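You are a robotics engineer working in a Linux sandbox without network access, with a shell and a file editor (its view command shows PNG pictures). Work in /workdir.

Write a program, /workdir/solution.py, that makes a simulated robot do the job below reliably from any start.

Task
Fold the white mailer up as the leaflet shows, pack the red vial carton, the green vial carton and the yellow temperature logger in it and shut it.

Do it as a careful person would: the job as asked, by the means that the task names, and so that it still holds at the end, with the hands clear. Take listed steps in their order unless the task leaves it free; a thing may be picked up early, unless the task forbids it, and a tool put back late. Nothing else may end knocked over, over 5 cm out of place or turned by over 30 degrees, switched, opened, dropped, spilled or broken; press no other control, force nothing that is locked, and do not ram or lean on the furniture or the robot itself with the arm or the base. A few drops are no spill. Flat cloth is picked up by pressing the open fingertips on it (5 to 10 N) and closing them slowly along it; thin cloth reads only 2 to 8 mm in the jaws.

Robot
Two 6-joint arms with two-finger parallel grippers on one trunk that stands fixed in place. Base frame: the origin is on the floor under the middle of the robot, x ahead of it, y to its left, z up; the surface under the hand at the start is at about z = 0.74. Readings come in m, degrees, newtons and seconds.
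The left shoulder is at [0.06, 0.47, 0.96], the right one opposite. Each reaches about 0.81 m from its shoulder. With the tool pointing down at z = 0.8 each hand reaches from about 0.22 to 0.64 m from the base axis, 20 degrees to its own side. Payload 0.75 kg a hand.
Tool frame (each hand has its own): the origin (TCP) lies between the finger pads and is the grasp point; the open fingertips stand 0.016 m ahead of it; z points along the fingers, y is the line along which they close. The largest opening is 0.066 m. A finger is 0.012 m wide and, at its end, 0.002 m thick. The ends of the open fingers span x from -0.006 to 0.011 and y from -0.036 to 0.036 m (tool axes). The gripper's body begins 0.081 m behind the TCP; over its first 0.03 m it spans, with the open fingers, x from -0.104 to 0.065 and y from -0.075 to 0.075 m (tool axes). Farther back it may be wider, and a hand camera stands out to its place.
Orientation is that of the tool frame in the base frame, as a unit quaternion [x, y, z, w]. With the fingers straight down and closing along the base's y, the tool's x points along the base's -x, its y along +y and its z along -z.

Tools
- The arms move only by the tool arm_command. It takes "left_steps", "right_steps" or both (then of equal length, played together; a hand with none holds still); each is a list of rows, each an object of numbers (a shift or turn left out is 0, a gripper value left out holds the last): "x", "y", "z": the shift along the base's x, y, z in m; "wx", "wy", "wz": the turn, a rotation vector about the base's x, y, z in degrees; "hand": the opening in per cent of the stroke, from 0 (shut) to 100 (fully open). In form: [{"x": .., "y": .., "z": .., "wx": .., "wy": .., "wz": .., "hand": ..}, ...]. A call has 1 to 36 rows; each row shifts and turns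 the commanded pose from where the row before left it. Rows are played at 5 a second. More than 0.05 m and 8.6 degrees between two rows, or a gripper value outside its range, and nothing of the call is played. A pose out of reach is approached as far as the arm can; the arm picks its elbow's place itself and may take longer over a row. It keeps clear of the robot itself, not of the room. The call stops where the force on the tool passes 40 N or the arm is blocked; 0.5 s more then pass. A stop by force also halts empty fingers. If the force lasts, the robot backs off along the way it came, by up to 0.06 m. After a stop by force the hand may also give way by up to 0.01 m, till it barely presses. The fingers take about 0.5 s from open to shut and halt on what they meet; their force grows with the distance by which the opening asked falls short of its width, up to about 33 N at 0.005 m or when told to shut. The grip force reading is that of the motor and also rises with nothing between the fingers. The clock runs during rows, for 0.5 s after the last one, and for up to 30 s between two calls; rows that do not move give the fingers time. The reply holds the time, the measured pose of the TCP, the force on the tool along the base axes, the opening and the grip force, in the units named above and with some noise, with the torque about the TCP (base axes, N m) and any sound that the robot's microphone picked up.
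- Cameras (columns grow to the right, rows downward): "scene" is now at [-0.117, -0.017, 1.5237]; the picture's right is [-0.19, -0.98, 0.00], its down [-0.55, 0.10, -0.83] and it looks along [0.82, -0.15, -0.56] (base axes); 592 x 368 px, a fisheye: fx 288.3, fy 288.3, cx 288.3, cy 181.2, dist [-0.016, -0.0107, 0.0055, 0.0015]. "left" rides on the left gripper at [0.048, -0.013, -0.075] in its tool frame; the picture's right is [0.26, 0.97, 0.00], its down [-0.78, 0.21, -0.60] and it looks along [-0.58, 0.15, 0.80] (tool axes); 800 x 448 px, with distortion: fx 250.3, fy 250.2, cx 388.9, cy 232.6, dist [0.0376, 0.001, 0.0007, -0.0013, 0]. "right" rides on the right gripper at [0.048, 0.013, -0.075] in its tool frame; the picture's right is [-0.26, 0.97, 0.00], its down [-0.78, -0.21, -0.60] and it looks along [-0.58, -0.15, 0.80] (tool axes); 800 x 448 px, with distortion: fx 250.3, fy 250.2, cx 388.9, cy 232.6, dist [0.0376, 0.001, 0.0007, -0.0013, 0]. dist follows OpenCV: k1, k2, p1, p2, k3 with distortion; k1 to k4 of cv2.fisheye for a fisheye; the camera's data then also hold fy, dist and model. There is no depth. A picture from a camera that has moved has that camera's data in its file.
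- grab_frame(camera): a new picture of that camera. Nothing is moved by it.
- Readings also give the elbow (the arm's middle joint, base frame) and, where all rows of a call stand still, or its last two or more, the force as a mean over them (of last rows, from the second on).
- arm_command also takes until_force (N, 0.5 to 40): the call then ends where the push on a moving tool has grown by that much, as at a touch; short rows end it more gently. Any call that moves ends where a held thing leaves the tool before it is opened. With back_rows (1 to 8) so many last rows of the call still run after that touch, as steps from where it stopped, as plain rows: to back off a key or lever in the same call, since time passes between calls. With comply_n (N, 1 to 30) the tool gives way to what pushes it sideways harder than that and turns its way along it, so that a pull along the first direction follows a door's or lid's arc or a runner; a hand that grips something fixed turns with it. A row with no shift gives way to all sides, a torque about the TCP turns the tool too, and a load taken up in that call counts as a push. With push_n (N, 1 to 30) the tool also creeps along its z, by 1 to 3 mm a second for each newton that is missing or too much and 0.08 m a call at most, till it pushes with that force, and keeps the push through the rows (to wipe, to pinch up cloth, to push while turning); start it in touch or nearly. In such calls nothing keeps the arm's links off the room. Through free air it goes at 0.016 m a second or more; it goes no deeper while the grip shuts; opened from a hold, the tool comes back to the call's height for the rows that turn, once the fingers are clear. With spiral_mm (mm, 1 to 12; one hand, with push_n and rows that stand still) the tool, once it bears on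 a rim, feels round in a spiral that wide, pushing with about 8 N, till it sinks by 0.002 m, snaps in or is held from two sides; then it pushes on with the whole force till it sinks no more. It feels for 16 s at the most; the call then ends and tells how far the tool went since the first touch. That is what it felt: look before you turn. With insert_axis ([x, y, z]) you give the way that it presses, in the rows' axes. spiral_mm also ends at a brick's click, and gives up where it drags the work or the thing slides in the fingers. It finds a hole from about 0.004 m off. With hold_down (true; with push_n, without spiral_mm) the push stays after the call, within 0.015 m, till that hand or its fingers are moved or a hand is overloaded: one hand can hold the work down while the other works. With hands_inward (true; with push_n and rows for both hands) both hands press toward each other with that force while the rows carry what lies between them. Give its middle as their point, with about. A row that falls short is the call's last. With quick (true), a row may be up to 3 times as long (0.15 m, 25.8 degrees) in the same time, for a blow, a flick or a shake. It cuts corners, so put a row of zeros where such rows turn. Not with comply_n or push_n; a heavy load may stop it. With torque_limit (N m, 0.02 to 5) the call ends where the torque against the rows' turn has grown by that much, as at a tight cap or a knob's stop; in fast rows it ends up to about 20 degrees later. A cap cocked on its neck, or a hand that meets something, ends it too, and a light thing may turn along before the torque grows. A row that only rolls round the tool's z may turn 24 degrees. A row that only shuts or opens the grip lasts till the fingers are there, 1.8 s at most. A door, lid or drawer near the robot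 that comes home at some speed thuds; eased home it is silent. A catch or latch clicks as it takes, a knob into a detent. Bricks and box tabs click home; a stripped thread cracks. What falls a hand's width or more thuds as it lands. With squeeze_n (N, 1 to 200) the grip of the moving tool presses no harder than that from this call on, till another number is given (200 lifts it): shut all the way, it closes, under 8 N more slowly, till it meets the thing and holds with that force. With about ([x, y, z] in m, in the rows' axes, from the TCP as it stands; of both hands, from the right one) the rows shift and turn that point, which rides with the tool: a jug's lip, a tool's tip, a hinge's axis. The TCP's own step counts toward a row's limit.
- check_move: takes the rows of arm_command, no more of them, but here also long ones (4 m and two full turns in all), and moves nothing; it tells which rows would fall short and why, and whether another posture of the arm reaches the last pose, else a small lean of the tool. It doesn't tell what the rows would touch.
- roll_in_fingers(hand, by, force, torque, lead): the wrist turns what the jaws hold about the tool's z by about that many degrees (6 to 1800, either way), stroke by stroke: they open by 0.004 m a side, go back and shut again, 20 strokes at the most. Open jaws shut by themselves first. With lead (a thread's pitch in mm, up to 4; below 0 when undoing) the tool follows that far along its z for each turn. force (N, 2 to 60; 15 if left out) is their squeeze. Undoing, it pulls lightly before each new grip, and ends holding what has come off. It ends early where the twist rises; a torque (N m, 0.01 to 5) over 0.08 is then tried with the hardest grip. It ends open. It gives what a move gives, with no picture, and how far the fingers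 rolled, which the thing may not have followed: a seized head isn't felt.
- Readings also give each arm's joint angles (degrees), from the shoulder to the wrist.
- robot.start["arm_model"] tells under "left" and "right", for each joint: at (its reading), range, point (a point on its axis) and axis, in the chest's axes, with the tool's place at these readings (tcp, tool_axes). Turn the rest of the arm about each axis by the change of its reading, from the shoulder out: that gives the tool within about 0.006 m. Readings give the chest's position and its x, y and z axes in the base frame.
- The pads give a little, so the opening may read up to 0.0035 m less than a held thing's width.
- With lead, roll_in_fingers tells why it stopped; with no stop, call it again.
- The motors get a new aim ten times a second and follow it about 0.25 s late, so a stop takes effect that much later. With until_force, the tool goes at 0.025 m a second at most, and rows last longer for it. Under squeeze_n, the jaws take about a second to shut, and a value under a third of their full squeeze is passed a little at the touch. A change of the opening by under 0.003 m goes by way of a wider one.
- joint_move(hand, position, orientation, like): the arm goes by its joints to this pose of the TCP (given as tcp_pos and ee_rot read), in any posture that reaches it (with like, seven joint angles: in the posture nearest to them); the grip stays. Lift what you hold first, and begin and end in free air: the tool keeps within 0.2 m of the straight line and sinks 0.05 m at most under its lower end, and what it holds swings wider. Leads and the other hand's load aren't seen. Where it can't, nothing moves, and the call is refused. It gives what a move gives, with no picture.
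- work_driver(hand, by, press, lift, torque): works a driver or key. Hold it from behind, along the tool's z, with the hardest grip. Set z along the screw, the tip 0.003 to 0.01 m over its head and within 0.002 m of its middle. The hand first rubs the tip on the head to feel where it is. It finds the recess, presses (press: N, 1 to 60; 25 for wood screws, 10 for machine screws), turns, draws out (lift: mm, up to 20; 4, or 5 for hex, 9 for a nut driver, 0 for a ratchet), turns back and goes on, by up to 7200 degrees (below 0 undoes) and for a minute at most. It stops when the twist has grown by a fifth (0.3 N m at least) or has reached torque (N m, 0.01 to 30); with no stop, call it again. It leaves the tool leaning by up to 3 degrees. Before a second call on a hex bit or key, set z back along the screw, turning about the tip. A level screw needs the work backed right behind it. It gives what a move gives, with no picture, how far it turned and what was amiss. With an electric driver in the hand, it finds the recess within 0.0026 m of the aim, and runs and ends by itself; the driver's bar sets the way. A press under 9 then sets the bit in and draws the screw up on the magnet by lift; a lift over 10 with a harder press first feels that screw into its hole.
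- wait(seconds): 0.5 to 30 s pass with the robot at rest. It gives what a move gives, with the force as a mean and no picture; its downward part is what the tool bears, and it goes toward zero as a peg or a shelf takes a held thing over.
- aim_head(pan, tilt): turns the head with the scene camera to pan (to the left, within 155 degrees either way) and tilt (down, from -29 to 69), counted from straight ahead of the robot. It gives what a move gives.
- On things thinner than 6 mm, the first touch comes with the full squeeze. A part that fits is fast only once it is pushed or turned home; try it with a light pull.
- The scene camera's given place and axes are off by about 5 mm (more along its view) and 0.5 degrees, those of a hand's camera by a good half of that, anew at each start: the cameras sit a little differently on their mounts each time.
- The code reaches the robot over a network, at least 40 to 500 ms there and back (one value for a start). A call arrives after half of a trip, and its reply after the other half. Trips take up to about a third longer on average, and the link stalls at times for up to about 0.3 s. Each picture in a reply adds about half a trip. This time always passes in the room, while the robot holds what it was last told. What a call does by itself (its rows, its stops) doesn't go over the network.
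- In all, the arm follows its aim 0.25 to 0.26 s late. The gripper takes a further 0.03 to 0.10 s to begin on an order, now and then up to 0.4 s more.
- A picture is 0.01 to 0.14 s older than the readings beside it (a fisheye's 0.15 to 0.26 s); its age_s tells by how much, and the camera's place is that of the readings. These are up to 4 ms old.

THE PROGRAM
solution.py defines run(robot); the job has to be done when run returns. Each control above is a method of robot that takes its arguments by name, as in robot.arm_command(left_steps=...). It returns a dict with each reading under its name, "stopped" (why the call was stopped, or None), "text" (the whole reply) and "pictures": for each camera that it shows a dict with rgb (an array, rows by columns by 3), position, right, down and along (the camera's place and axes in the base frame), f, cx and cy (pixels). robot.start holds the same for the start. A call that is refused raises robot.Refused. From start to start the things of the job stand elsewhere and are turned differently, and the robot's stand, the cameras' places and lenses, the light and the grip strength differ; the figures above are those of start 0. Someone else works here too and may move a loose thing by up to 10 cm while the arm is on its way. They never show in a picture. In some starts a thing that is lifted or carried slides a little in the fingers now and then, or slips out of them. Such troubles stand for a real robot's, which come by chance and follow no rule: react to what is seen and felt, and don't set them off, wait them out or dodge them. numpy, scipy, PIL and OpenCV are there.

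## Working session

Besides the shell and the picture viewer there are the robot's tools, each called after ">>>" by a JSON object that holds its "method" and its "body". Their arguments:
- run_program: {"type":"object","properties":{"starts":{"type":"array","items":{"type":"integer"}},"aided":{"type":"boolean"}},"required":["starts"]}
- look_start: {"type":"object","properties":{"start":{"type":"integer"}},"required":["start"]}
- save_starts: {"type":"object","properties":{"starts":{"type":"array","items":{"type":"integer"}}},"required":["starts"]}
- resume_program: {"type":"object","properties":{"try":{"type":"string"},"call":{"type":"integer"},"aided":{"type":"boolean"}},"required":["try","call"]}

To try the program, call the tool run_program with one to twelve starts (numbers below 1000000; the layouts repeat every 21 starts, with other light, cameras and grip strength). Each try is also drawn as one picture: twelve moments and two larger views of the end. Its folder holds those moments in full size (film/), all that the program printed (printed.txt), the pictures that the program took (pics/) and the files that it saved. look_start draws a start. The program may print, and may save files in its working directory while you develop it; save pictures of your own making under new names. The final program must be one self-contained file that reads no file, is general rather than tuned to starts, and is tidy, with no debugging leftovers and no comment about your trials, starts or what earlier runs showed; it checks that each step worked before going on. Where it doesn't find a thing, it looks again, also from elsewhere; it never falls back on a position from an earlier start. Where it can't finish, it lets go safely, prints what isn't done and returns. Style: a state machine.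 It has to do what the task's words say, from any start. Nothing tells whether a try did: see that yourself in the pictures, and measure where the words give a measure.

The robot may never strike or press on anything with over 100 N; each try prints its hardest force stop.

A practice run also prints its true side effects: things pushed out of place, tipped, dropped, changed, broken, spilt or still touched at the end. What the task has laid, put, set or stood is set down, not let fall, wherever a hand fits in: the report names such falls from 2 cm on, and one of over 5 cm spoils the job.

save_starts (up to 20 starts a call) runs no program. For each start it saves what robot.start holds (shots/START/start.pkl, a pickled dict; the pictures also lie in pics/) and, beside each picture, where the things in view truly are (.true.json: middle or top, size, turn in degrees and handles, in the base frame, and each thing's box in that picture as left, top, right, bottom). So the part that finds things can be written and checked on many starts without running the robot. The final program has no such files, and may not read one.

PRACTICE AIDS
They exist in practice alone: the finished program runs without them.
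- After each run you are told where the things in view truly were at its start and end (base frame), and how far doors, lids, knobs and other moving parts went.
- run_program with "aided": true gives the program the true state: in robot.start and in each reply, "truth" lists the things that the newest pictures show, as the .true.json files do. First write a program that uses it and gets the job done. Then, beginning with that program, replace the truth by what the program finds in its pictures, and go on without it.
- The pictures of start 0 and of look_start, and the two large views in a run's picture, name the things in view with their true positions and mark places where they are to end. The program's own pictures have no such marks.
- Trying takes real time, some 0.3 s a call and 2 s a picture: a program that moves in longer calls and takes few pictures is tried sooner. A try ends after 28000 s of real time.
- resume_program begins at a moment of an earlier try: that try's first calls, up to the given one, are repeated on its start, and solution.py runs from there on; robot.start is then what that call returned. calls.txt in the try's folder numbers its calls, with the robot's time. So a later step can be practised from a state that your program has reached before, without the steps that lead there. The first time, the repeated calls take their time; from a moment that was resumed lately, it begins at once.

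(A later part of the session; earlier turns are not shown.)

>>> {"method": "run_program", "body": {"starts": [69,70,71,72,74,75,76,77,79,80,81,82], "aided": true}}

```text
start 69: the program ran to its end; ended at 1376 s after 859 calls; force stops 0; side effects: none; picture: runs/102_start69/film.png
truly, at the start (base frame, m): white mailer middle [0.28, -0.041, 0.741], turned -117.0 degrees; red vial carton middle [0.276, 0.232, 0.756], turned -112.0 degrees; white mailer inside top [0.284, -0.043, 0.743], turned -117.0 degrees; green vial carton middle [0.493, 0.25, 0.756], turned -73.0 degrees; yellow temperature logger middle [0.226, -0.434, 0.749], turned -82.0 degrees; white mailer left inner wall middle [0.367, 0.132, 0.741], turned to 0.0 degrees (shut 90.0, open 0.0); white mailer right lid wing middle [0.384, -0.211, 0.741], turned to 0.0 degrees (shut 90.0, open 0.0); white mailer left wall top middle [0.352, 0.102, 0.741], turned to 0.0 degrees (shut 90.0, open 0.0); white mailer lid middle [0.431, -0.117, 0.741], turned to -0.0 degrees (shut 90.0, open 0.0); white mailer right back ear middle [0.304, -0.18, 0.741], turned to 0.0 degrees (shut 90.0, open 0.0); white mailer back wall middle [0.357, -0.08, 0.741], turned to -0.0 degrees (shut 90.0, open 0.0); white mailer left outer wall middle [0.336, 0.071, 0.741], turned to -0.0 degrees (shut 90.0, open 0.0); white mailer tuck flap middle [0.503, -0.153, 0.741], turned to -0.0 degrees (shut 90.0, open 0.0); white mailer left back ear middle [0.406, 0.023, 0.741], turned to 0.0 degrees (shut 90.0, open 0.0); white mailer left front ear middle [0.256, 0.098, 0.741], turned to -0.0 degrees (shut 90.0, open 0.0); white mailer right outer wall middle [0.224, -0.153, 0.741], turned to -0.0 degrees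 (shut 90.0, open 0.0)
truly, at the end (base frame, m): white mailer left wall top middle [0.365, 0.072, 0.804], turned to 93.7 degrees (shut 90.0, open 0.0); white mailer right wall top middle [0.365, -0.108, 0.805], turned to 88.3 degrees (shut 90.0, open 0.0); white mailer left outer wall middle [0.365, 0.075, 0.773], turned to 89.6 degrees (shut 90.0, open 0.0); white mailer left lid wing middle [0.368, 0.063, 0.779], turned to 91.1 degrees (shut 90.0, open 0.0); white mailer left inner wall middle [0.365, 0.068, 0.773], turned to 85.6 degrees (shut 90.0, open 0.0); white mailer right outer wall middle [0.365, -0.112, 0.773], turned to 89.6 degrees (shut 90.0, open 0.0); white mailer right inner wall middle [0.365, -0.105, 0.774], turned to 91.0 degrees (shut 90.0, open 0.0); white mailer right lid wing middle [0.368, -0.1, 0.779], turned to 90.8 degrees (shut 90.0, open 0.0); white mailer lid middle [0.367, -0.018, 0.802], turned to 93.2 degrees (shut 90.0, open 0.0); white mailer back wall middle [0.419, -0.018, 0.773], turned to 89.4 degrees (shut 90.0, open 0.0); white mailer front wall middle [0.311, -0.018, 0.773], turned to 90.9 degrees (shut 90.0, open 0.0)
truly, parts that move: white mailer left inner wall turns from 90 (shut) to 0 (open) degrees: 0 at the start, -0.1 to 109.7 on the way, 85.6 at the end; white mailer right lid wing turns from 90 (shut) to 0 (open) degrees: 0 at the start, -2.2 to 172 on the way, 90.8 at the end; white mailer left wall top turns from 90 (shut) to 0 (open) degrees: 0 at the start, -0.2 to 97.8 on the way, 93.7 at the end; white mailer lid turns from 90 (shut) to 0 (open) degrees: -0 at the start, -89.8 to 93.2 on the way, 93.2 at the end; white mailer right back ear turns from 90 (shut) to 0 (open) degrees: 0 at the start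, -76.5 to 172 on the way, 89.5 at the end; white mailer back wall turns from 90 (shut) to 0 (open) degrees: -0 at the start, -0 to 162.5 on the way, 89.4 at the end; white mailer left outer wall turns from 90 (shut) to 0 (open) degrees: -0 at the start, -0.1 to 90.4 on the way, 89.6 at the end; white mailer tuck flap turns from 90 (shut) to 0 (open) degrees: -0 at the start, -1.4 to 123.4 on the way, 86.3 at the end
back wall: the red vial carton is not held properly
@92 END shut 859 Linner=86 Rwing=91 Ltop=94 lid=93 Rbe=90 back=89 Louter=90 tuck=86 Lbe=90 Lfe=90 Router=90 Lwing=91 Rinner=91 front=91 Rfe=90 Rtop=88 cpu 58

start 70: the program ran to its end; ended at 1111 s after 848 calls; force stops 0; side effects: none; picture: runs/102_start70/film.png
truly, at the start (base frame, m): white mailer middle [0.334, -0.002, 0.741], turned -116.0 degrees; red vial carton middle [0.332, 0.228, 0.756], turned -109.0 degrees; white mailer inside top [0.338, -0.004, 0.743], turned -116.0 degrees; green vial carton middle [0.523, 0.23, 0.756], turned -52.0 degrees; yellow temperature logger middle [0.251, -0.326, 0.749], turned -82.0 degrees; white mailer right back ear middle [0.36, -0.141, 0.741], turned to 0.0 degrees (shut 90.0, open 0.0); white mailer left front ear middle [0.309, 0.137, 0.741], turned to -0.0 degrees (shut 90.0, open 0.0); white mailer right outer wall middle [0.279, -0.114, 0.741], turned to -0.0 degrees (shut 90.0, open 0.0); white mailer right wall top middle [0.264, -0.146, 0.741], turned to 0.0 degrees (shut 90.0, open 0.0); white mailer left outer wall middle [0.389, 0.11, 0.741], turned to -0.0 degrees (shut 90.0, open 0.0); white mailer left wall top middle [0.405, 0.142, 0.741], turned to 0.0 degrees (shut 90.0, open 0.0); white mailer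 back wall middle [0.411, -0.04, 0.741], turned to -0.0 degrees (shut 90.0, open 0.0); white mailer right inner wall middle [0.249, -0.176, 0.741], turned to 0.0 degrees (shut 90.0, open 0.0); white mailer left inner wall middle [0.42, 0.172, 0.741], turned to 0.0 degrees (shut 90.0, open 0.0); white mailer right lid wing middle [0.441, -0.171, 0.741], turned to 0.0 degrees (shut 90.0, open 0.0); white mailer front wall middle [0.258, 0.035, 0.741], turned to 0.0 degrees (shut 90.0, open 0.0)
truly, at the end (base frame, m): white mailer left wall top middle [0.348, 0.077, 0.804], turned to 93.1 degrees (shut 90.0, open 0.0); white mailer left outer wall middle [0.347, 0.08, 0.773], turned to 89.6 degrees (shut 90.0, open 0.0); white mailer right wall top middle [0.354, -0.103, 0.805], turned to 80.3 degrees (shut 90.0, open 0.0); white mailer left lid wing middle [0.352, 0.069, 0.779], turned to 89.6 degrees (shut 90.0, open 0.0); white mailer left inner wall middle [0.348, 0.073, 0.773], turned to 86.3 degrees (shut 90.0, open 0.0); white mailer right outer wall middle [0.354, -0.107, 0.773], turned to 89.6 degrees (shut 90.0, open 0.0); white mailer right inner wall middle [0.354, -0.1, 0.775], turned to 99.0 degrees (shut 90.0, open 0.0); white mailer lid middle [0.354, -0.013, 0.802], turned to 94.3 degrees (shut 90.0, open 0.0); white mailer back wall middle [0.406, -0.011, 0.773], turned to 88.2 degrees (shut 90.0, open 0.0); white mailer front wall middle [0.297, -0.015, 0.773], turned to 90.3 degrees (shut 90.0, open 0.0); leaflet middle [0.748, -0.15, 0.873], turned -96.0 degrees
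truly, parts that move: white mailer right back ear turns from 90 (shut) to 0 (open) degrees: 0 at the start, -75.7 to 172 on the way, 89.5 at the end; white mailer left front ear turns from 90 (shut) to 0 (open) degrees: -0 at the start, -77.2 to 172 on the way, 89.5 at the end; white mailer right outer wall turns from 90 (shut) to 0 (open) degrees: -0 at the start, -2.3 to 90.4 on the way, 89.6 at the end; white mailer right wall top turns from 90 (shut) to 0 (open) degrees: 0 at the start, -0.1 to 98.1 on the way, 80.3 at the end; white mailer left outer wall turns from 90 (shut) to 0 (open) degrees: -0 at the start, -0.1 to 90.2 on the way, 89.6 at the end; white mailer left wall top turns from 90 (shut) to 0 (open) degrees: 0 at the start, -0.1 to 98.1 on the way, 93.1 at the end; white mailer back wall turns from 90 (shut) to 0 (open) degrees: -0 at the start, -0.1 to 162.2 on the way, 88.2 at the end; white mailer right inner wall turns from 90 (shut) to 0 (open) degrees: 0 at the start, 0 to 110.6 on the way, 99 at the end
left wing: the left wing panel stands at 13 degrees
@639 END shut 848 Rbe=90 Lfe=90 Router=90 Rtop=80 Louter=90 Ltop=93 back=88 Rinner=99 Linner=86 Rwing=89 front=90 Rfe=90 lid=94 Lbe=90 tuck=85 Lwing=90 cpu 57

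start 71: the program ran to its end; ended at 1185 s after 828 calls; force stops 0; side effects: none; picture: runs/102_start71/film.png
truly, at the start (base frame, m): white mailer middle [0.324, 0.034, 0.741], turned -76.0 degrees; red vial carton middle [0.407, 0.284, 0.756], turned -74.0 degrees; white mailer inside top [0.328, 0.035, 0.743], turned -76.0 degrees; green vial carton middle [0.471, 0.29, 0.756], turned -72.0 degrees; yellow temperature logger middle [0.463, -0.311, 0.749], turned -69.0 degrees; white mailer right outer wall middle [0.354, -0.087, 0.741], turned to -0.0 degrees (shut 90.0, open 0.0); white mailer right wall top middle [0.363, -0.121, 0.741], turned to 0.0 degrees (shut 90.0, open 0.0); white mailer right back ear middle [0.433, -0.056, 0.741], turned to 0.0 degrees (shut 90.0, open 0.0); white mailer right front ear middle [0.27, -0.097, 0.741], turned to -0.0 degrees (shut 90.0, open 0.0); white mailer right inner wall middle [0.371, -0.154, 0.741], turned to 0.0 degrees (shut 90.0, open 0.0); white mailer left inner wall middle [0.277, 0.222, 0.741], turned to 0.0 degrees (shut 90.0, open 0.0); white mailer left back ear middle [0.378, 0.165, 0.741], turned to 0.0 degrees (shut 90.0, open 0.0); white mailer back wall middle [0.407, 0.055, 0.741], turned to -0.0 degrees (shut 90.0, open 0.0); white mailer left wall top middle [0.285, 0.189, 0.741], turned to 0.0 degrees (shut 90.0, open 0.0); white mailer front wall middle [0.241, 0.013, 0.741], turned to 0.0 degrees (shut 90.0, open 0.0); white mailer left lid wing middle [0.463, 0.177, 0.741], turned to 0.0 degrees (shut 90.0, open 0.0)
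truly, at the end (base frame, m): white mailer left wall top middle [0.356, 0.08, 0.804], turned to 93.0 degrees (shut 90.0, open 0.0); white mailer left outer wall middle [0.356, 0.083, 0.773], turned to 89.6 degrees (shut 90.0, open 0.0); white mailer right wall top middle [0.362, -0.1, 0.805], turned to 83.1 degrees (shut 90.0, open 0.0); white mailer left inner wall middle [0.356, 0.076, 0.773], turned to 86.3 degrees (shut 90.0, open 0.0); white mailer left lid wing middle [0.359, 0.071, 0.779], turned to 92.5 degrees (shut 90.0, open 0.0); white mailer right outer wall middle [0.363, -0.104, 0.773], turned to 89.6 degrees (shut 90.0, open 0.0); white mailer right inner wall middle [0.362, -0.097, 0.774], turned to 96.2 degrees (shut 90.0, open 0.0); white mailer right lid wing middle [0.365, -0.092, 0.779], turned to 90.5 degrees (shut 90.0, open 0.0); white mailer lid middle [0.361, -0.01, 0.802], turned to 92.8 degrees (shut 90.0, open 0.0); white mailer back wall middle [0.413, -0.008, 0.773], turned to 89.7 degrees (shut 90.0, open 0.0); white mailer front wall middle [0.305, -0.012, 0.773], turned to 90.6 degrees (shut 90.0, open 0.0)
truly, parts that move: white mailer right outer wall turns from 90 (shut) to 0 (open) degrees: -0 at the start, -3.2 to 90.3 on the way, 89.6 at the end; white mailer right wall top turns from 90 (shut) to 0 (open) degrees: 0 at the start, -0.2 to 98 on the way, 83.1 at the end; white mailer right back ear turns from 90 (shut) to 0 (open) degrees: 0 at the start, -75.3 to 172 on the way, 89.5 at the end; white mailer right front ear turns from 90 (shut) to 0 (open) degrees: -0 at the start, -78.1 to 172 on the way, 89.5 at the end; white mailer right inner wall turns from 90 (shut) to 0 (open) degrees: 0 at the start, 0 to 109.8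 on the way, 96.2 at the end; white mailer left inner wall turns from 90 (shut) to 0 (open) degrees: 0 at the start, 0 to 110.1 on the way, 86.3 at the end; white mailer left back ear turns from 90 (shut) to 0 (open) degrees: 0 at the start, -75.3 to 172 on the way, 89.5 at the end; white mailer back wall turns from 90 (shut) to 0 (open) degrees: -0 at the start, -0 to 162.1 on the way, 89.7 at the end
END shut 828 Router=90 Rtop=83 Rbe=90 Rfe=90 Rinner=96 Linner=86 Lbe=90 back=90 Ltop=93 front=91 Lwing=92 Rwing=90 lid=93 Louter=90 Lfe=90 tuck=88 cpu 50

start 72: the program ran to its end; ended at 1362 s after 821 calls; force stops 0; side effects: none; picture: runs/102_start72/film.png
truly, at the start (base frame, m): white mailer middle [0.328, -0.036, 0.741], turned -112.0 degrees; red vial carton middle [0.37, 0.25, 0.756], turned -116.0 degrees; white mailer inside top [0.332, -0.037, 0.743], turned -112.0 degrees; green vial carton middle [0.484, 0.282, 0.756], turned -93.0 degrees; yellow temperature logger middle [0.452, -0.354, 0.749], turned -72.0 degrees; white mailer right outer wall middle [0.281, -0.151, 0.741], turned to -0.0 degrees (shut 90.0, open 0.0); white mailer right back ear middle [0.363, -0.173, 0.741], turned to 0.0 degrees (shut 90.0, open 0.0); white mailer right wall top middle [0.267, -0.184, 0.741], turned to 0.0 degrees (shut 90.0, open 0.0); white mailer back wall middle [0.408, -0.069, 0.741], turned to -0.0 degrees (shut 90.0, open 0.0); white mailer right inner wall middle [0.254, -0.215, 0.741], turned to 0.0 degrees (shut 90.0, open 0.0); white mailer right front ear middle [0.207, -0.109, 0.741], turned to -0.0 degrees (shut 90.0, open 0.0); white mailer right lid wing middle [0.445, -0.198, 0.741], turned to 0.0 degrees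 (shut 90.0, open 0.0); white mailer front wall middle [0.25, -0.003, 0.741], turned to 0.0 degrees (shut 90.0, open 0.0); white mailer lid middle [0.485, -0.101, 0.741], turned to -0.0 degrees (shut 90.0, open 0.0); white mailer left inner wall middle [0.402, 0.144, 0.741], turned to 0.0 degrees (shut 90.0, open 0.0); white mailer left wall top middle [0.389, 0.112, 0.741], turned to 0.0 degrees (shut 90.0, open 0.0)
truly, at the end (base frame, m): white mailer left wall top middle [0.367, 0.076, 0.804], turned to 93.4 degrees (shut 90.0, open 0.0); white mailer left outer wall middle [0.367, 0.08, 0.773], turned to 89.6 degrees (shut 90.0, open 0.0); white mailer right wall top middle [0.364, -0.104, 0.805], turned to 82.5 degrees (shut 90.0, open 0.0); white mailer left lid wing middle [0.369, 0.068, 0.779], turned to 91.5 degrees (shut 90.0, open 0.0); white mailer left inner wall middle [0.367, 0.073, 0.773], turned to 85.9 degrees (shut 90.0, open 0.0); white mailer right outer wall middle [0.364, -0.107, 0.773], turned to 89.6 degrees (shut 90.0, open 0.0); white mailer right inner wall middle [0.364, -0.1, 0.774], turned to 96.8 degrees (shut 90.0, open 0.0); white mailer right lid wing middle [0.366, -0.095, 0.779], turned to 91.0 degrees (shut 90.0, open 0.0); white mailer lid middle [0.367, -0.014, 0.802], turned to 92.4 degrees (shut 90.0, open 0.0); white mailer front wall middle [0.311, -0.013, 0.773], turned to 89.9 degrees (shut 90.0, open 0.0); white mailer back wall middle [0.419, -0.015, 0.773], turned to 90.1 degrees (shut 90.0, open 0.0)
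truly, parts that move: white mailer right outer wall turns from 90 (shut) to 0 (open) degrees: -0 at the start, -2.1 to 90.4 on the way, 89.6 at the end; white mailer right back ear turns from 90 (shut) to 0 (open) degrees: 0 at the start, -77 to 172 on the way, 89.5 at the end; white mailer right wall top turns from 90 (shut) to 0 (open) degrees: 0 at the start, -0.2 to 98.1 on the way, 82.5 at the end; white mailer back wall turns from 90 (shut) to 0 (open) degrees: -0 at the start, -0 to 162.6 on the way, 90.1 at the end; white mailer right inner wall turns from 90 (shut) to 0 (open) degrees: 0 at the start, 0 to 108 on the way, 96.8 at the end; white mailer right front ear turns from 90 (shut) to 0 (open) degrees: -0 at the start, -77.8 to 172 on the way, 89.5 at the end; white mailer right lid wing turns from 90 (shut) to 0 (open) degrees: 0 at the start, -5.5 to 172 on the way, 91 at the end; white mailer front wall turns from 90 (shut) to 0 (open) degrees: 0 at the start, 0 to 162.9 on the way, 89.9 at the end
END shut 821 Router=90 Rbe=90 Rtop=82 back=90 Rinner=97 Rfe=90 Rwing=91 front=90 lid=92 Linner=86 Ltop=93 Lbe=90 Louter=90 Lfe=90 Lwing=92 tuck=88 cpu 51

start 74: the program ran to its end; ended at 1159 s after 838 calls; force stops 0; side effects: none; picture: runs/102_start74/film.png
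truly, at the start (base frame, m): white mailer middle [0.29, -0.01, 0.741], turned -104.0 degrees; red vial carton middle [0.209, 0.269, 0.756], turned -80.0 degrees; white mailer inside top [0.294, -0.011, 0.743], turned -104.0 degrees; green vial carton middle [0.331, 0.273, 0.756], turned -120.0 degrees; yellow temperature logger middle [0.456, -0.373, 0.749], turned -79.0 degrees; white mailer right lid wing middle [0.43, -0.152, 0.741], turned to 0.0 degrees (shut 90.0, open 0.0); white mailer right back ear middle [0.344, -0.14, 0.741], turned to 0.0 degrees (shut 90.0, open 0.0); white mailer right outer wall middle [0.26, -0.131, 0.741], turned to -0.0 degrees (shut 90.0, open 0.0); white mailer right wall top middle [0.252, -0.165, 0.741], turned to 0.0 degrees (shut 90.0, open 0.0); white mailer lid middle [0.454, -0.05, 0.741], turned to -0.0 degrees (shut 90.0, open 0.0); white mailer back wall middle [0.373, -0.03, 0.741], turned to -0.0 degrees (shut 90.0, open 0.0); white mailer right inner wall middle [0.244, -0.199, 0.741], turned to 0.0 degrees (shut 90.0, open 0.0); white mailer left wall top middle [0.328, 0.145, 0.741], turned to 0.0 degrees (shut 90.0, open 0.0); white mailer left outer wall middle [0.319, 0.111, 0.741], turned to -0.0 degrees (shut 90.0, open 0.0); white mailer tuck flap middle [0.532, -0.069, 0.741], turned to -0.0 degrees (shut 90.0, open 0.0); white mailer left inner wall middle [0.336, 0.179, 0.741], turned to 0.0 degrees (shut 90.0, open 0.0)
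truly, at the end (base frame, m): white mailer left wall top middle [0.365, 0.081, 0.806], turned to 69.8 degrees (shut 90.0, open 0.0); white mailer left outer wall middle [0.365, 0.084, 0.773], turned to 89.7 degrees (shut 90.0, open 0.0); white mailer left inner wall middle [0.365, 0.075, 0.776], turned to 106.1 degrees (shut 90.0, open 0.0); white mailer right wall top middle [0.363, -0.1, 0.805], turned to 84.6 degrees (shut 90.0, open 0.0); white mailer right outer wall middle [0.363, -0.103, 0.773], turned to 89.6 degrees (shut 90.0, open 0.0); white mailer right inner wall middle [0.363, -0.096, 0.774], turned to 94.7 degrees (shut 90.0, open 0.0); white mailer lid middle [0.364, -0.01, 0.802], turned to 91.3 degrees (shut 90.0, open 0.0); white mailer front wall middle [0.31, -0.009, 0.773], turned to 89.1 degrees (shut 90.0, open 0.0); white mailer back wall middle [0.418, -0.01, 0.773], turned to 91.2 degrees (shut 90.0, open 0.0)
truly, parts that move: white mailer right lid wing turns from 90 (shut) to 0 (open) degrees: 0 at the start, -0.6 to 172 on the way, 89.3 at the end; white mailer right back ear turns from 90 (shut) to 0 (open) degrees: 0 at the start, -73.7 to 172 on the way, 89.5 at the end; white mailer right outer wall turns from 90 (shut) to 0 (open) degrees: -0 at the start, -0.7 to 90.4 on the way, 89.6 at the end; white mailer right wall top turns from 90 (shut) to 0 (open) degrees: 0 at the start, -0.2 to 97.9 on the way, 84.6 at the end; white mailer lid turns from 90 (shut) to 0 (open) degrees: -0 at the start, -89.9 to 91.3 on the way, 91.3 at the end; white mailer back wall turns from 90 (shut) to 0 (open) degrees: -0 at the start, -0 to 161.8 on the way, 91.2 at the end; white mailer right inner wall turns from 90 (shut) to 0 (open) degrees: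 0 at the start, 0 to 110.6 on the way, 94.7 at the end; white mailer left wall top turns from 90 (shut) to 0 (open) degrees: 0 at the start, -0.1 to 98.6 on the way, 69.8 at the end
back wall: stopped in row 5 (right hand): the held thing left the tool
@110 END shut 838 Rwing=89 Rbe=90 Router=90 Rtop=85 lid=91 back=91 Rinner=95 Ltop=70 Louter=90 tuck=88 Linner=106 Lwing=92 Lbe=90 Lfe=90 front=89 Rfe=90 cpu 58

start 75: the program ran to its end; ended at 1210 s after 875 calls; force stops 1, the hardest at 40 N; side effects: none; picture: runs/102_start75/film.png
truly, at the start (base frame, m): white mailer middle [0.337, -0.13, 0.741], turned -111.0 degrees; red vial carton middle [0.317, 0.309, 0.756], turned -113.0 degrees; white mailer inside top [0.341, -0.131, 0.743], turned -111.0 degrees; green vial carton middle [0.39, 0.252, 0.756], turned -59.0 degrees; yellow temperature logger middle [0.396, -0.426, 0.749], turned -123.0 degrees; white mailer right back ear middle [0.375, -0.266, 0.741], turned to 0.0 degrees (shut 90.0, open 0.0); white mailer right lid wing middle [0.458, -0.289, 0.741], turned to 0.0 degrees (shut 90.0, open 0.0); white mailer back wall middle [0.417, -0.161, 0.741], turned to -0.0 degrees (shut 90.0, open 0.0); white mailer left inner wall middle [0.407, 0.051, 0.741], turned to 0.0 degrees (shut 90.0, open 0.0); white mailer lid middle [0.495, -0.191, 0.741], turned to -0.0 degrees (shut 90.0, open 0.0); white mailer left wall top middle [0.394, 0.019, 0.741], turned to 0.0 degrees (shut 90.0, open 0.0); white mailer left front ear middle [0.299, 0.007, 0.741], turned to -0.0 degrees (shut 90.0, open 0.0); white mailer right outer wall middle [0.292, -0.247, 0.741], turned to -0.0 degrees (shut 90.0, open 0.0); white mailer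 left outer wall middle [0.382, -0.013, 0.741], turned to -0.0 degrees (shut 90.0, open 0.0); white mailer right wall top middle [0.28, -0.279, 0.741], turned to 0.0 degrees (shut 90.0, open 0.0); white mailer tuck flap middle [0.57, -0.219, 0.741], turned to -0.0 degrees (shut 90.0, open 0.0)
truly, at the end (base frame, m): white mailer left wall top middle [0.357, 0.068, 0.805], turned to 89.7 degrees (shut 90.0, open 0.0); white mailer right wall top middle [0.347, -0.113, 0.805], turned to 84.4 degrees (shut 90.0, open 0.0); white mailer left outer wall middle [0.357, 0.071, 0.773], turned to 89.5 degrees (shut 90.0, open 0.0); white mailer left inner wall middle [0.356, 0.064, 0.774], turned to 89.6 degrees (shut 90.0, open 0.0); white mailer left lid wing middle [0.363, 0.059, 0.779], turned to 90.3 degrees (shut 90.0, open 0.0); white mailer right outer wall middle [0.347, -0.116, 0.773], turned to 89.6 degrees (shut 90.0, open 0.0); white mailer right back ear middle [0.38, -0.114, 0.773], turned to 89.5 degrees (shut 90.0, open 0.0); white mailer right inner wall middle [0.348, -0.109, 0.774], turned to 94.9 degrees (shut 90.0, open 0.0); white mailer right lid wing middle [0.355, -0.105, 0.779], turned to 90.1 degrees (shut 90.0, open 0.0); white mailer right front ear middle [0.317, -0.111, 0.772], turned to 89.5 degrees (shut 90.0, open 0.0); white mailer lid middle [0.358, -0.023, 0.802], turned to 96.8 degrees (shut 90.0, open 0.0); white mailer tuck flap middle [0.304, -0.02, 0.772], turned to 82.2 degrees (shut 90.0, open 0.0); white mailer front wall middle [0.298, -0.02, 0.773], turned to 89.8 degrees (shut 90.0, open 0.0); white mailer back wall middle [0.408, -0.025, 0.773], turned to 85.7 degrees (shut 90.0, open 0.0)
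truly, parts that move: white mailer right back ear turns from 90 (shut) to 0 (open) degrees: 0 at the start, -73.7 to 172 on the way, 89.5 at the end; white mailer right lid wing turns from 90 (shut) to 0 (open) degrees: 0 at the start, 0 to 172 on the way, 90.1 at the end; white mailer back wall turns from 90 (shut) to 0 (open) degrees: -0 at the start, -0 to 161.5 on the way, 85.7 at the end; white mailer left inner wall turns from 90 (shut) to 0 (open) degrees: 0 at the start, -0.1 to 109.4 on the way, 89.6 at the end; white mailer lid turns from 90 (shut) to 0 (open) degrees: -0 at the start, -96.6 to 96.8 on the way, 96.8 at the end; white mailer left wall top turns from 90 (shut) to 0 (open) degrees: 0 at the start, 0 to 98.9 on the way, 89.7 at the end; white mailer left front ear turns from 90 (shut) to 0 (open) degrees: -0 at the start, -77.9 to 172 on the way, 89.5 at the end; white mailer right outer wall turns from 90 (shut) to 0 (open) degrees: -0 at the start, -0.7 to 90.3 on the way, 89.6 at the end
front wall: stopped in row 8 (right hand): the force on the tool passed its limit at 40 N
@265 right wing: the right wing panel stands at 12 degrees
@630 END shut 875 Rbe=90 Rwing=90 back=86 Linner=90 lid=97 Ltop=90 Lfe=90 Router=90 Louter=90 Rtop=84 tuck=82 Rinner=95 Lwing=90 Lbe=89 Rfe=90 front=90 cpu 63

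start 76: the program ran to its end; ended at 1089 s after 805 calls; force stops 0; side effects: none; picture: runs/102_start76/film.png
truly, at the start (base frame, m): white mailer middle [0.321, -0.063, 0.741], turned -103.0 degrees; red vial carton middle [0.243, 0.276, 0.756], turned -67.0 degrees; white mailer inside top [0.325, -0.064, 0.743], turned -103.0 degrees; green vial carton middle [0.414, 0.269, 0.756], turned -79.0 degrees; yellow temperature logger middle [0.452, -0.422, 0.749], turned -62.0 degrees; white mailer right outer wall middle [0.294, -0.185, 0.741], turned to -0.0 degrees (shut 90.0, open 0.0); white mailer back wall middle [0.405, -0.082, 0.741], turned to -0.0 degrees (shut 90.0, open 0.0); white mailer right back ear middle [0.379, -0.192, 0.741], turned to 0.0 degrees (shut 90.0, open 0.0); white mailer left front ear middle [0.264, 0.066, 0.741], turned to -0.0 degrees (shut 90.0, open 0.0); white mailer right wall top middle [0.287, -0.219, 0.741], turned to 0.0 degrees (shut 90.0, open 0.0); white mailer front wall middle [0.238, -0.044, 0.741], turned to 0.0 degrees (shut 90.0, open 0.0); white mailer left outer wall middle [0.349, 0.059, 0.741], turned to -0.0 degrees (shut 90.0, open 0.0); white mailer left wall top middle [0.356, 0.093, 0.741], turned to 0.0 degrees (shut 90.0, open 0.0); white mailer right front ear middle [0.215, -0.156, 0.741], turned to -0.0 degrees (shut 90.0, open 0.0); white mailer left inner wall middle [0.364, 0.127, 0.741], turned to 0.0 degrees (shut 90.0, open 0.0); white mailer right inner wall middle [0.279, -0.252, 0.741], turned to 0.0 degrees (shut 90.0, open 0.0)
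truly, at the end (base frame, m): white mailer left wall top middle [0.363, 0.064, 0.804], turned to 92.2 degrees (shut 90.0, open 0.0); white mailer right wall top middle [0.358, -0.116, 0.805], turned to 81.4 degrees (shut 90.0, open 0.0); white mailer left outer wall middle [0.363, 0.067, 0.773], turned to 89.6 degrees (shut 90.0, open 0.0); white mailer left lid wing middle [0.366, 0.056, 0.779], turned to 90.3 degrees (shut 90.0, open 0.0); white mailer left inner wall middle [0.363, 0.06, 0.773], turned to 87.2 degrees (shut 90.0, open 0.0); white mailer right outer wall middle [0.358, -0.12, 0.773], turned to 89.6 degrees (shut 90.0, open 0.0); white mailer right inner wall middle [0.358, -0.113, 0.775], turned to 97.9 degrees (shut 90.0, open 0.0); white mailer right lid wing middle [0.361, -0.108, 0.779], turned to 90.0 degrees (shut 90.0, open 0.0); white mailer lid middle [0.363, -0.026, 0.802], turned to 93.3 degrees (shut 90.0, open 0.0); white mailer front wall middle [0.307, -0.024, 0.773], turned to 89.8 degrees (shut 90.0, open 0.0); white mailer back wall middle [0.415, -0.028, 0.773], turned to 89.2 degrees (shut 90.0, open 0.0)
truly, parts that move: white mailer right outer wall turns from 90 (shut) to 0 (open) degrees: -0 at the start, -3.3 to 90.4 on the way, 89.6 at the end; white mailer back wall turns from 90 (shut) to 0 (open) degrees: -0 at the start, -0.1 to 162.4 on the way, 89.2 at the end; white mailer right back ear turns from 90 (shut) to 0 (open) degrees: 0 at the start, -76.1 to 172 on the way, 89.5 at the end; white mailer left front ear turns from 90 (shut) to 0 (open) degrees: -0 at the start, -78.3 to 172 on the way, 89.5 at the end; white mailer right wall top turns from 90 (shut) to 0 (open) degrees: 0 at the start, -0.2 to 98.3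 on the way, 81.4 at the end; white mailer front wall turns from 90 (shut) to 0 (open) degrees: 0 at the start, 0 to 163.2 on the way, 89.8 at the end; white mailer left outer wall turns from 90 (shut) to 0 (open) degrees: -0 at the start, -0.1 to 90.4 on the way, 89.6 at the end; white mailer left wall top turns from 90 (shut) to 0 (open) degrees: 0 at the start, -0.1 to 98.4 on the way, 92.2 at the end
END shut 805 Router=90 back=89 Rbe=90 Lfe=90 Rtop=81 front=90 Louter=90 Ltop=92 Rfe=90 Linner=87 Rinner=98 lid=93 Rwing=90 Lbe=90 Lwing=90 tuck=87 cpu 51

start 77: the program ran to its end; ended at 1054 s after 819 calls; force stops 0; side effects: none; picture: runs/102_start77/film.png
truly, at the start (base frame, m): white mailer middle [0.231, -0.055, 0.741], turned -93.0 degrees; red vial carton middle [0.315, 0.301, 0.756], turned -111.0 degrees; white mailer inside top [0.235, -0.056, 0.743], turned -93.0 degrees; green vial carton middle [0.424, 0.254, 0.756], turned -67.0 degrees; yellow temperature logger middle [0.279, -0.465, 0.749], turned -76.0 degrees; white mailer left wall top middle [0.24, 0.104, 0.741], turned to 0.0 degrees (shut 90.0, open 0.0); white mailer left outer wall middle [0.238, 0.069, 0.741], turned to -0.0 degrees (shut 90.0, open 0.0); white mailer left inner wall middle [0.242, 0.138, 0.741], turned to 0.0 degrees (shut 90.0, open 0.0); white mailer left back ear middle [0.321, 0.053, 0.741], turned to 0.0 degrees (shut 90.0, open 0.0); white mailer back wall middle [0.316, -0.06, 0.741], turned to -0.0 degrees (shut 90.0, open 0.0); white mailer right back ear middle [0.308, -0.174, 0.741], turned to 0.0 degrees (shut 90.0, open 0.0); white mailer right outer wall middle [0.224, -0.18, 0.741], turned to -0.0 degrees (shut 90.0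, open 0.0); white mailer left front ear middle [0.153, 0.063, 0.741], turned to -0.0 degrees (shut 90.0, open 0.0); white mailer right wall top middle [0.222, -0.215, 0.741], turned to 0.0 degrees (shut 90.0, open 0.0); white mailer front wall middle [0.146, -0.05, 0.741], turned to -0.0 degrees (shut 90.0, open 0.0); white mailer left lid wing middle [0.406, 0.04, 0.741], turned to 0.0 degrees (shut 90.0, open 0.0)
truly, at the end (base frame, m): white mailer left wall top middle [0.363, 0.076, 0.804], turned to 93.1 degrees (shut 90.0, open 0.0); white mailer right wall top middle [0.349, -0.104, 0.805], turned to 82.2 degrees (shut 90.0, open 0.0); white mailer left outer wall middle [0.364, 0.079, 0.773], turned to 89.6 degrees (shut 90.0, open 0.0); white mailer left lid wing middle [0.366, 0.068, 0.779], turned to 89.8 degrees (shut 90.0, open 0.0); white mailer left inner wall middle [0.363, 0.072, 0.773], turned to 86.2 degrees (shut 90.0, open 0.0); white mailer right outer wall middle [0.349, -0.107, 0.773], turned to 89.6 degrees (shut 90.0, open 0.0); white mailer right inner wall middle [0.35, -0.1, 0.774], turned to 97.1 degrees (shut 90.0, open 0.0); white mailer right lid wing middle [0.353, -0.095, 0.779], turned to 91.6 degrees (shut 90.0, open 0.0); white mailer lid middle [0.359, -0.014, 0.802], turned to 93.1 degrees (shut 90.0, open 0.0); white mailer front wall middle [0.303, -0.01, 0.773], turned to 90.9 degrees (shut 90.0, open 0.0); white mailer back wall middle [0.411, -0.018, 0.773], turned to 89.4 degrees (shut 90.0, open 0.0); leaflet middle [0.716, -0.143, 0.873], turned -90.0 degrees
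truly, parts that move: white mailer left wall top turns from 90 (shut) to 0 (open) degrees: 0 at the start, -0.1 to 97.7 on the way, 93.1 at the end; white mailer left outer wall turns from 90 (shut) to 0 (open) degrees: -0 at the start, -0.1 to 90.4 on the way, 89.6 at the end; white mailer left inner wall turns from 90 (shut) to 0 (open) degrees: 0 at the start, 0 to 110.4 on the way, 86.2 at the end; white mailer left back ear turns from 90 (shut) to 0 (open) degrees: 0 at the start, -75.4 to 172 on the way, 89.5 at the end; white mailer back wall turns from 90 (shut) to 0 (open) degrees: -0 at the start, -0 to 162.2 on the way, 89.4 at the end; white mailer right back ear turns from 90 (shut) to 0 (open) degrees: 0 at the start, -75.4 to 172 on the way, 89.5 at the end; white mailer right outer wall turns from 90 (shut) to 0 (open) degrees: -0 at the start, -3.2 to 90.4 on the way, 89.6 at the end; white mailer left front ear turns from 90 (shut) to 0 (open) degrees: -0 at the start, -78 to 172 on the way, 89.5 at the end
red carton: the red vial carton is not held properly
@613 END shut 819 Ltop=93 Louter=90 Linner=86 Lbe=90 back=89 Rbe=90 Router=90 Lfe=90 Rtop=82 front=91 Lwing=90 lid=93 Rwing=92 Rinner=97 tuck=86 Rfe=90 cpu 54

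start 79: the program ran to its end; ended at 294 s after 208 calls; force stops 0; side effects: none; picture: runs/102_start79/film.png
truly, at the start (base frame, m): white mailer middle [0.321, -0.103, 0.741], turned -108.0 degrees; red vial carton middle [0.245, 0.258, 0.756], turned -95.0 degrees; white mailer inside top [0.325, -0.104, 0.743], turned -108.0 degrees; green vial carton middle [0.493, 0.272, 0.756], turned -64.0 degrees; yellow temperature logger middle [0.253, -0.377, 0.749], turned -103.0 degrees; white mailer right back ear middle [0.367, -0.237, 0.741], turned to 0.0 degrees (shut 90.0, open 0.0); white mailer back wall middle [0.403, -0.129, 0.741], turned to -0.0 degrees (shut 90.0, open 0.0); white mailer right outer wall middle [0.283, -0.222, 0.741], turned to -0.0 degrees (shut 90.0, open 0.0); white mailer right lid wing middle [0.451, -0.255, 0.741], turned to 0.0 degrees (shut 90.0, open 0.0); white mailer lid middle [0.483, -0.154, 0.741], turned to -0.0 degrees (shut 90.0, open 0.0); white mailer right wall top middle [0.273, -0.255, 0.741], turned to 0.0 degrees (shut 90.0, open 0.0); white mailer right inner wall middle [0.262, -0.288, 0.741], turned to 0.0 degrees (shut 90.0, open 0.0); white mailer left back ear middle [0.436, -0.02, 0.741], turned to 0.0 degrees (shut 90.0, open 0.0); white mailer front wall middle [0.24, -0.077, 0.741], turned to 0.0 degrees (shut 90.0, open 0.0); white mailer tuck flap middle [0.559, -0.179, 0.741], turned to -0.0 degrees (shut 90.0, open 0.0); white mailer left lid wing middle [0.515, -0.054, 0.741], turned to 0.0 degrees (shut 90.0, open 0.0)
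truly, at the end (base frame, m): white mailer middle [0.335, -0.042, 0.741], turned -101.0 degrees; red vial carton middle [0.262, 0.31, 0.756], turned -180.0 degrees; white mailer inside top [0.339, -0.042, 0.743], turned -101.0 degrees; green vial carton middle [0.527, 0.314, 0.756], turned 0.0 degrees; yellow temperature logger middle [0.181, -0.339, 0.749], turned -106.0 degrees; white mailer right inner wall middle [0.297, -0.232, 0.742], turned to -0.0 degrees (shut 90.0, open 0.0); white mailer right wall top middle [0.304, -0.198, 0.742], turned to -0.0 degrees (shut 90.0, open 0.0); white mailer right outer wall middle [0.311, -0.164, 0.742], turned to 0.0 degrees (shut 90.0, open 0.0); white mailer right front ear middle [0.23, -0.137, 0.742], turned to 0.0 degrees (shut 90.0, open 0.0); white mailer left inner wall middle [0.373, 0.149, 0.742], turned to -0.0 degrees (shut 90.0, open 0.0); white mailer right back ear middle [0.395, -0.17, 0.742], turned to 0.0 degrees (shut 90.0, open 0.0); white mailer left wall top middle [0.366, 0.115, 0.742], turned to -0.0 degrees (shut 90.0, open 0.0); white mailer left outer wall middle [0.36, 0.081, 0.742], turned to 0.0 degrees (shut 90.0, open 0.0); white mailer left front ear middle [0.275, 0.086, 0.742], turned to 0.0 degrees (shut 90.0, open 0.0); white mailer right lid wing middle [0.481, -0.178, 0.742], turned to 0.1 degrees (shut 90.0, open 0.0); white mailer left back ear middle [0.44, 0.054, 0.742], turned to 0.0 degrees (shut 90.0, open 0.0)
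truly, parts that move: white mailer right back ear turns from 90 (shut) to 0 (open) degrees: 0 at the start, 0 to 0 on the way, 0 at the end; white mailer back wall turns from 90 (shut) to 0 (open) degrees: -0 at the start, -0 to -0 on the way, 0 at the end; white mailer right outer wall turns from 90 (shut) to 0 (open) degrees: -0 at the start, -0 to -0 on the way, 0 at the end; white mailer right lid wing turns from 90 (shut) to 0 (open) degrees: 0 at the start, 0 to 0.1 on the way, 0.1 at the end; white mailer lid turns from 90 (shut) to 0 (open) degrees: -0 at the start, -0 to -0 on the way, -0 at the end; white mailer right wall top turns from 90 (shut) to 0 (open) degrees: 0 at the start, 0 to 0 on the way, -0 at the end; white mailer right inner wall turns from 90 (shut) to 0 (open) degrees: 0 at the start, 0 to 0 on the way, -0 at the end; white mailer left back ear turns from 90 (shut) to 0 (open) degrees: 0 at the start, 0 to 0 on the way, 0 at the end
back wall: the yellow temperature logger is not held properly
@135 back wall: out of reach
@158 back wall: out of reach
@173 back wall: out of reach
@188 back wall: out of reach
not done: back wall, lid back, front wall, left ears, right ears, right side, left side, set sides, right wing, left wing, red carton, green carton, logger, shut
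END back wall 208 Rbe=0 back=0 Router=0 Rwing=0 lid=-0 Rtop=-0 Rinner=-0 Lbe=0 front=0 tuck=-0 Lwing=0 Linner=-0 Rfe=0 Louter=0 Ltop=-0 Lfe=0 cpu 39

start 80: the program ran to its end; ended at 1307 s after 824 calls; force stops 1, the hardest at 40 N; side effects: none; picture: runs/102_start80/film.png
truly, at the start (base frame, m): white mailer middle [0.295, -0.045, 0.741], turned -114.0 degrees; red vial carton middle [0.297, 0.248, 0.756], turned -98.0 degrees; white mailer inside top [0.298, -0.047, 0.743], turned -114.0 degrees; green vial carton middle [0.38, 0.285, 0.756], turned -124.0 degrees; yellow temperature logger middle [0.306, -0.326, 0.749], turned -63.0 degrees; white mailer right back ear middle [0.326, -0.183, 0.741], turned to 0.0 degrees (shut 90.0, open 0.0); white mailer back wall middle [0.373, -0.079, 0.741], turned to -0.0 degrees (shut 90.0, open 0.0); white mailer right outer wall middle [0.245, -0.16, 0.741], turned to -0.0 degrees (shut 90.0, open 0.0); white mailer right lid wing middle [0.408, -0.209, 0.741], turned to 0.0 degrees (shut 90.0, open 0.0); white mailer right wall top middle [0.231, -0.192, 0.741], turned to 0.0 degrees (shut 90.0, open 0.0); white mailer lid middle [0.45, -0.113, 0.741], turned to -0.0 degrees (shut 90.0, open 0.0); white mailer right inner wall middle [0.217, -0.223, 0.741], turned to 0.0 degrees (shut 90.0, open 0.0); white mailer left wall top middle [0.358, 0.101, 0.741], turned to 0.0 degrees (shut 90.0, open 0.0); white mailer front wall middle [0.216, -0.011, 0.741], turned to 0.0 degrees (shut 90.0, open 0.0); white mailer left inner wall middle [0.372, 0.133, 0.741], turned to 0.0 degrees (shut 90.0, open 0.0); white mailer left outer wall middle [0.344, 0.069, 0.741], turned to -0.0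 degrees (shut 90.0, open 0.0)
truly, at the end (base frame, m): white mailer left wall top middle [0.376, 0.076, 0.804], turned to 93.2 degrees (shut 90.0, open 0.0); white mailer right wall top middle [0.364, -0.104, 0.805], turned to 81.5 degrees (shut 90.0, open 0.0); white mailer left outer wall middle [0.377, 0.079, 0.773], turned to 89.6 degrees (shut 90.0, open 0.0); white mailer left inner wall middle [0.376, 0.072, 0.773], turned to 86.1 degrees (shut 90.0, open 0.0); white mailer left lid wing middle [0.379, 0.066, 0.779], turned to 92.7 degrees (shut 90.0, open 0.0); white mailer right outer wall middle [0.364, -0.107, 0.773], turned to 89.6 degrees (shut 90.0, open 0.0); white mailer right inner wall middle [0.365, -0.1, 0.775], turned to 97.8 degrees (shut 90.0, open 0.0); white mailer lid middle [0.373, -0.014, 0.802], turned to 93.5 degrees (shut 90.0, open 0.0); white mailer front wall middle [0.316, -0.01, 0.773], turned to 89.4 degrees (shut 90.0, open 0.0); white mailer back wall middle [0.425, -0.018, 0.773], turned to 89.0 degrees (shut 90.0, open 0.0)
truly, parts that move: white mailer right back ear turns from 90 (shut) to 0 (open) degrees: 0 at the start, -75.6 to 172 on the way, 89.5 at the end; white mailer back wall turns from 90 (shut) to 0 (open) degrees: -0 at the start, -0 to 162.1 on the way, 89 at the end; white mailer right outer wall turns from 90 (shut) to 0 (open) degrees: -0 at the start, -3.2 to 90.4 on the way, 89.6 at the end; white mailer right lid wing turns from 90 (shut) to 0 (open) degrees: 0 at the start, -2.7 to 172 on the way, 90.6 at the end; white mailer right wall top turns from 90 (shut) to 0 (open) degrees: 0 at the start, -0.1 to 98.1 on the way, 81.5 at the end; white mailer lid turns from 90 (shut) to 0 (open)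 degrees: -0 at the start, -87.7 to 93.6 on the way, 93.5 at the end; white mailer right inner wall turns from 90 (shut) to 0 (open) degrees: 0 at the start, 0 to 110.5 on the way, 97.8 at the end; white mailer left wall top turns from 90 (shut) to 0 (open) degrees: 0 at the start, -0.2 to 98.2 on the way, 93.2 at the end
back wall: stopped in row 7 (right hand): the force on the tool passed its limit at 40 N
@33 END shut 824 Rbe=90 back=89 Router=90 Rwing=91 Rtop=82 lid=94 Rinner=98 Ltop=93 front=89 Linner=86 Louter=90 Lbe=90 tuck=87 Lfe=90 Lwing=93 Rfe=90 cpu 59

start 81: the program ran to its end; ended at 209 s after 138 calls; force stops 0; side effects: none; picture: runs/102_start81/film.png
truly, at the start (base frame, m): white mailer middle [0.273, -0.002, 0.741], turned -81.0 degrees; red vial carton middle [0.236, 0.288, 0.756], turned -62.0 degrees; white mailer inside top [0.277, -0.001, 0.743], turned -81.0 degrees; green vial carton middle [0.353, 0.308, 0.756], turned -100.0 degrees; yellow temperature logger middle [0.265, -0.378, 0.749], turned -57.0 degrees; white mailer right back ear middle [0.374, -0.101, 0.741], turned to 0.0 degrees (shut 90.0, open 0.0); white mailer right lid wing middle [0.457, -0.079, 0.741], turned to 0.0 degrees (shut 90.0, open 0.0); white mailer right outer wall middle [0.292, -0.125, 0.741], turned to -0.0 degrees (shut 90.0, open 0.0); white mailer right wall top middle [0.298, -0.16, 0.741], turned to 0.0 degrees (shut 90.0, open 0.0); white mailer right inner wall middle [0.303, -0.194, 0.741], turned to 0.0 degrees (shut 90.0, open 0.0); white mailer back wall middle [0.357, 0.012, 0.741], turned to -0.0 degrees (shut 90.0, open 0.0); white mailer lid middle [0.44, 0.025, 0.741], turned to -0.0 degrees (shut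 90.0, open 0.0); white mailer tuck flap middle [0.519, 0.038, 0.741], turned to -0.0 degrees (shut 90.0, open 0.0); white mailer right front ear middle [0.207, -0.127, 0.741], turned to -0.0 degrees (shut 90.0, open 0.0); white mailer left lid wing middle [0.423, 0.129, 0.741], turned to 0.0 degrees (shut 90.0, open 0.0); white mailer front wall middle [0.188, -0.015, 0.741], turned to 0.0 degrees (shut 90.0, open 0.0)
truly, at the end (base frame, m): white mailer middle [0.329, -0.04, 0.741], turned -96.0 degrees; red vial carton middle [0.236, 0.288, 0.756], turned -62.0 degrees; white mailer inside top [0.333, -0.041, 0.743], turned -96.0 degrees; green vial carton middle [0.353, 0.308, 0.756], turned -100.0 degrees; yellow temperature logger middle [0.204, -0.36, 0.749], turned -58.0 degrees; white mailer right inner wall middle [0.309, -0.233, 0.742], turned to -0.0 degrees (shut 90.0, open 0.0); white mailer right wall top middle [0.312, -0.199, 0.742], turned to -0.0 degrees (shut 90.0, open 0.0); white mailer left inner wall middle [0.35, 0.153, 0.742], turned to -0.0 degrees (shut 90.0, open 0.0); white mailer right outer wall middle [0.316, -0.165, 0.742], turned to 0.0 degrees (shut 90.0, open 0.0); white mailer right front ear middle [0.234, -0.144, 0.742], turned to 0.0 degrees (shut 90.0, open 0.0); white mailer left wall top middle [0.347, 0.118, 0.742], turned to -0.0 degrees (shut 90.0, open 0.0); white mailer left outer wall middle [0.343, 0.084, 0.742], turned to 0.0 degrees (shut 90.0, open 0.0); white mailer right back ear middle [0.401, -0.163, 0.742], turned to 0.0 degrees (shut 90.0, open 0.0); white mailer left front ear middle [0.258, 0.082, 0.742], turned to 0.0 degrees (shut 90.0, open 0.0); white mailer left back ear middle [0.425, 0.064,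 0.742], turned to 0.1 degrees (shut 90.0, open 0.0); white mailer right lid wing middle [0.487, -0.163, 0.742], turned to 0.0 degrees (shut 90.0, open 0.0)
truly, parts that move: white mailer right back ear turns from 90 (shut) to 0 (open) degrees: 0 at the start, 0 to 0 on the way, 0 at the end; white mailer right lid wing turns from 90 (shut) to 0 (open) degrees: 0 at the start, 0 to 0 on the way, 0 at the end; white mailer right outer wall turns from 90 (shut) to 0 (open) degrees: -0 at the start, -0 to -0 on the way, 0 at the end; white mailer right wall top turns from 90 (shut) to 0 (open) degrees: 0 at the start, 0 to 0 on the way, -0 at the end; white mailer right inner wall turns from 90 (shut) to 0 (open) degrees: 0 at the start, 0 to 0 on the way, -0 at the end; white mailer back wall turns from 90 (shut) to 0 (open) degrees: -0 at the start, -0 to -0 on the way, 0 at the end; white mailer lid turns from 90 (shut) to 0 (open) degrees: -0 at the start, -0 to -0 on the way, -0 at the end; white mailer tuck flap turns from 90 (shut) to 0 (open) degrees: -0 at the start, -0 to -0 on the way, -0 at the end
back wall: out of reach
@71 back wall: out of reach
@86 back wall: out of reach
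@101 back wall: out of reach
@117 back wall: out of reach
not done: back wall, lid back, front wall, left ears, right ears, right side, left side, set sides, right wing, left wing, red carton, green carton, logger, shut
END back wall 138 Rbe=0 Rwing=0 Router=0 Rtop=-0 Rinner=-0 back=0 lid=-0 tuck=-0 Rfe=0 Lwing=0 front=0 Linner=-0 Ltop=-0 Lbe=0 Louter=0 Lfe=0 cpu 32

start 82: the program ran to its end; ended at 1130 s after 847 calls; force stops 1, the hardest at 40 N; side effects: none; picture: runs/102_start82/film.png
truly, at the start (base frame, m): white mailer middle [0.335, -0.015, 0.741], turned -64.0 degrees; red vial carton middle [0.356, 0.294, 0.756], turned -100.0 degrees; white mailer inside top [0.339, -0.013, 0.743], turned -64.0 degrees; green vial carton middle [0.424, 0.247, 0.756], turned -62.0 degrees; yellow temperature logger middle [0.423, -0.41, 0.749], turned -58.0 degrees; white mailer right front ear middle [0.308, -0.154, 0.741], turned to -0.0 degrees (shut 90.0, open 0.0); white mailer right outer wall middle [0.389, -0.127, 0.741], turned to -0.0 degrees (shut 90.0, open 0.0); white mailer right wall top middle [0.404, -0.159, 0.741], turned to 0.0 degrees (shut 90.0, open 0.0); white mailer front wall middle [0.258, -0.052, 0.741], turned to 0.0 degrees (shut 90.0, open 0.0); white mailer left lid wing middle [0.442, 0.154, 0.741], turned to 0.0 degrees (shut 90.0, open 0.0); white mailer right inner wall middle [0.419, -0.19, 0.741], turned to 0.0 degrees (shut 90.0, open 0.0); white mailer right back ear middle [0.46, -0.081, 0.741], turned to 0.0 degrees (shut 90.0, open 0.0); white mailer left back ear middle [0.362, 0.124, 0.741], turned to 0.0 degrees (shut 90.0, open 0.0); white mailer back wall middle [0.412, 0.022, 0.741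], turned to -0.0 degrees (shut 90.0, open 0.0); white mailer left inner wall middle [0.251, 0.16, 0.741], turned to 0.0 degrees (shut 90.0, open 0.0); white mailer left wall top middle [0.266, 0.129, 0.741], turned to 0.0 degrees (shut 90.0, open 0.0)
truly, at the end (base frame, m): white mailer left wall top middle [0.366, 0.074, 0.804], turned to 93.7 degrees (shut 90.0, open 0.0); white mailer left outer wall middle [0.366, 0.078, 0.773], turned to 89.6 degrees (shut 90.0, open 0.0); white mailer right wall top middle [0.358, -0.106, 0.805], turned to 83.1 degrees (shut 90.0, open 0.0); white mailer left lid wing middle [0.369, 0.066, 0.779], turned to 89.6 degrees (shut 90.0, open 0.0); white mailer left inner wall middle [0.366, 0.071, 0.773], turned to 85.7 degrees (shut 90.0, open 0.0); white mailer right outer wall middle [0.358, -0.109, 0.773], turned to 89.6 degrees (shut 90.0, open 0.0); white mailer right inner wall middle [0.359, -0.102, 0.774], turned to 96.2 degrees (shut 90.0, open 0.0); white mailer lid middle [0.365, -0.016, 0.802], turned to 93.1 degrees (shut 90.0, open 0.0); white mailer front wall middle [0.309, -0.013, 0.773], turned to 90.9 degrees (shut 90.0, open 0.0); white mailer back wall middle [0.417, -0.018, 0.773], turned to 89.4 degrees (shut 90.0, open 0.0)
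truly, parts that move: white mailer right front ear turns from 90 (shut) to 0 (open) degrees: -0 at the start, -78 to 172 on the way, 89.5 at the end; white mailer right outer wall turns from 90 (shut) to 0 (open) degrees: -0 at the start, -2.9 to 90.4 on the way, 89.6 at the end; white mailer right wall top turns from 90 (shut) to 0 (open) degrees: 0 at the start, -0.6 to 97.9 on the way, 83.1 at the end; white mailer front wall turns from 90 (shut) to 0 (open) degrees: 0 at the start, 0 to 163.1 on the way, 90.9 at the end; white mailer left lid wing turns from 90 (shut) to 0 (open) degrees: 0 at the start, -8 to 172 on the way, 89.6 at the end; white mailer right inner wall turns from 90 (shut) to 0 (open) degrees: 0 at the start, 0 to 110.4 on the way, 96.2 at the end; white mailer right back ear turns from 90 (shut) to 0 (open) degrees: 0 at the start, -76.1 to 172 on the way, 89.5 at the end; white mailer left back ear turns from 90 (shut) to 0 (open) degrees: 0 at the start, -76.1 to 172 on the way, 89.5 at the end
front wall: stopped in row 4 (left hand): the force on the tool passed its limit at 40 N
@294 END shut 847 Rfe=90 Router=90 Rtop=83 front=91 Lwing=90 Rinner=96 Rbe=90 Lbe=90 back=89 Linner=86 Ltop=94 Lfe=90 Rwing=90 Louter=90 lid=93 tuck=86 cpu 57
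```

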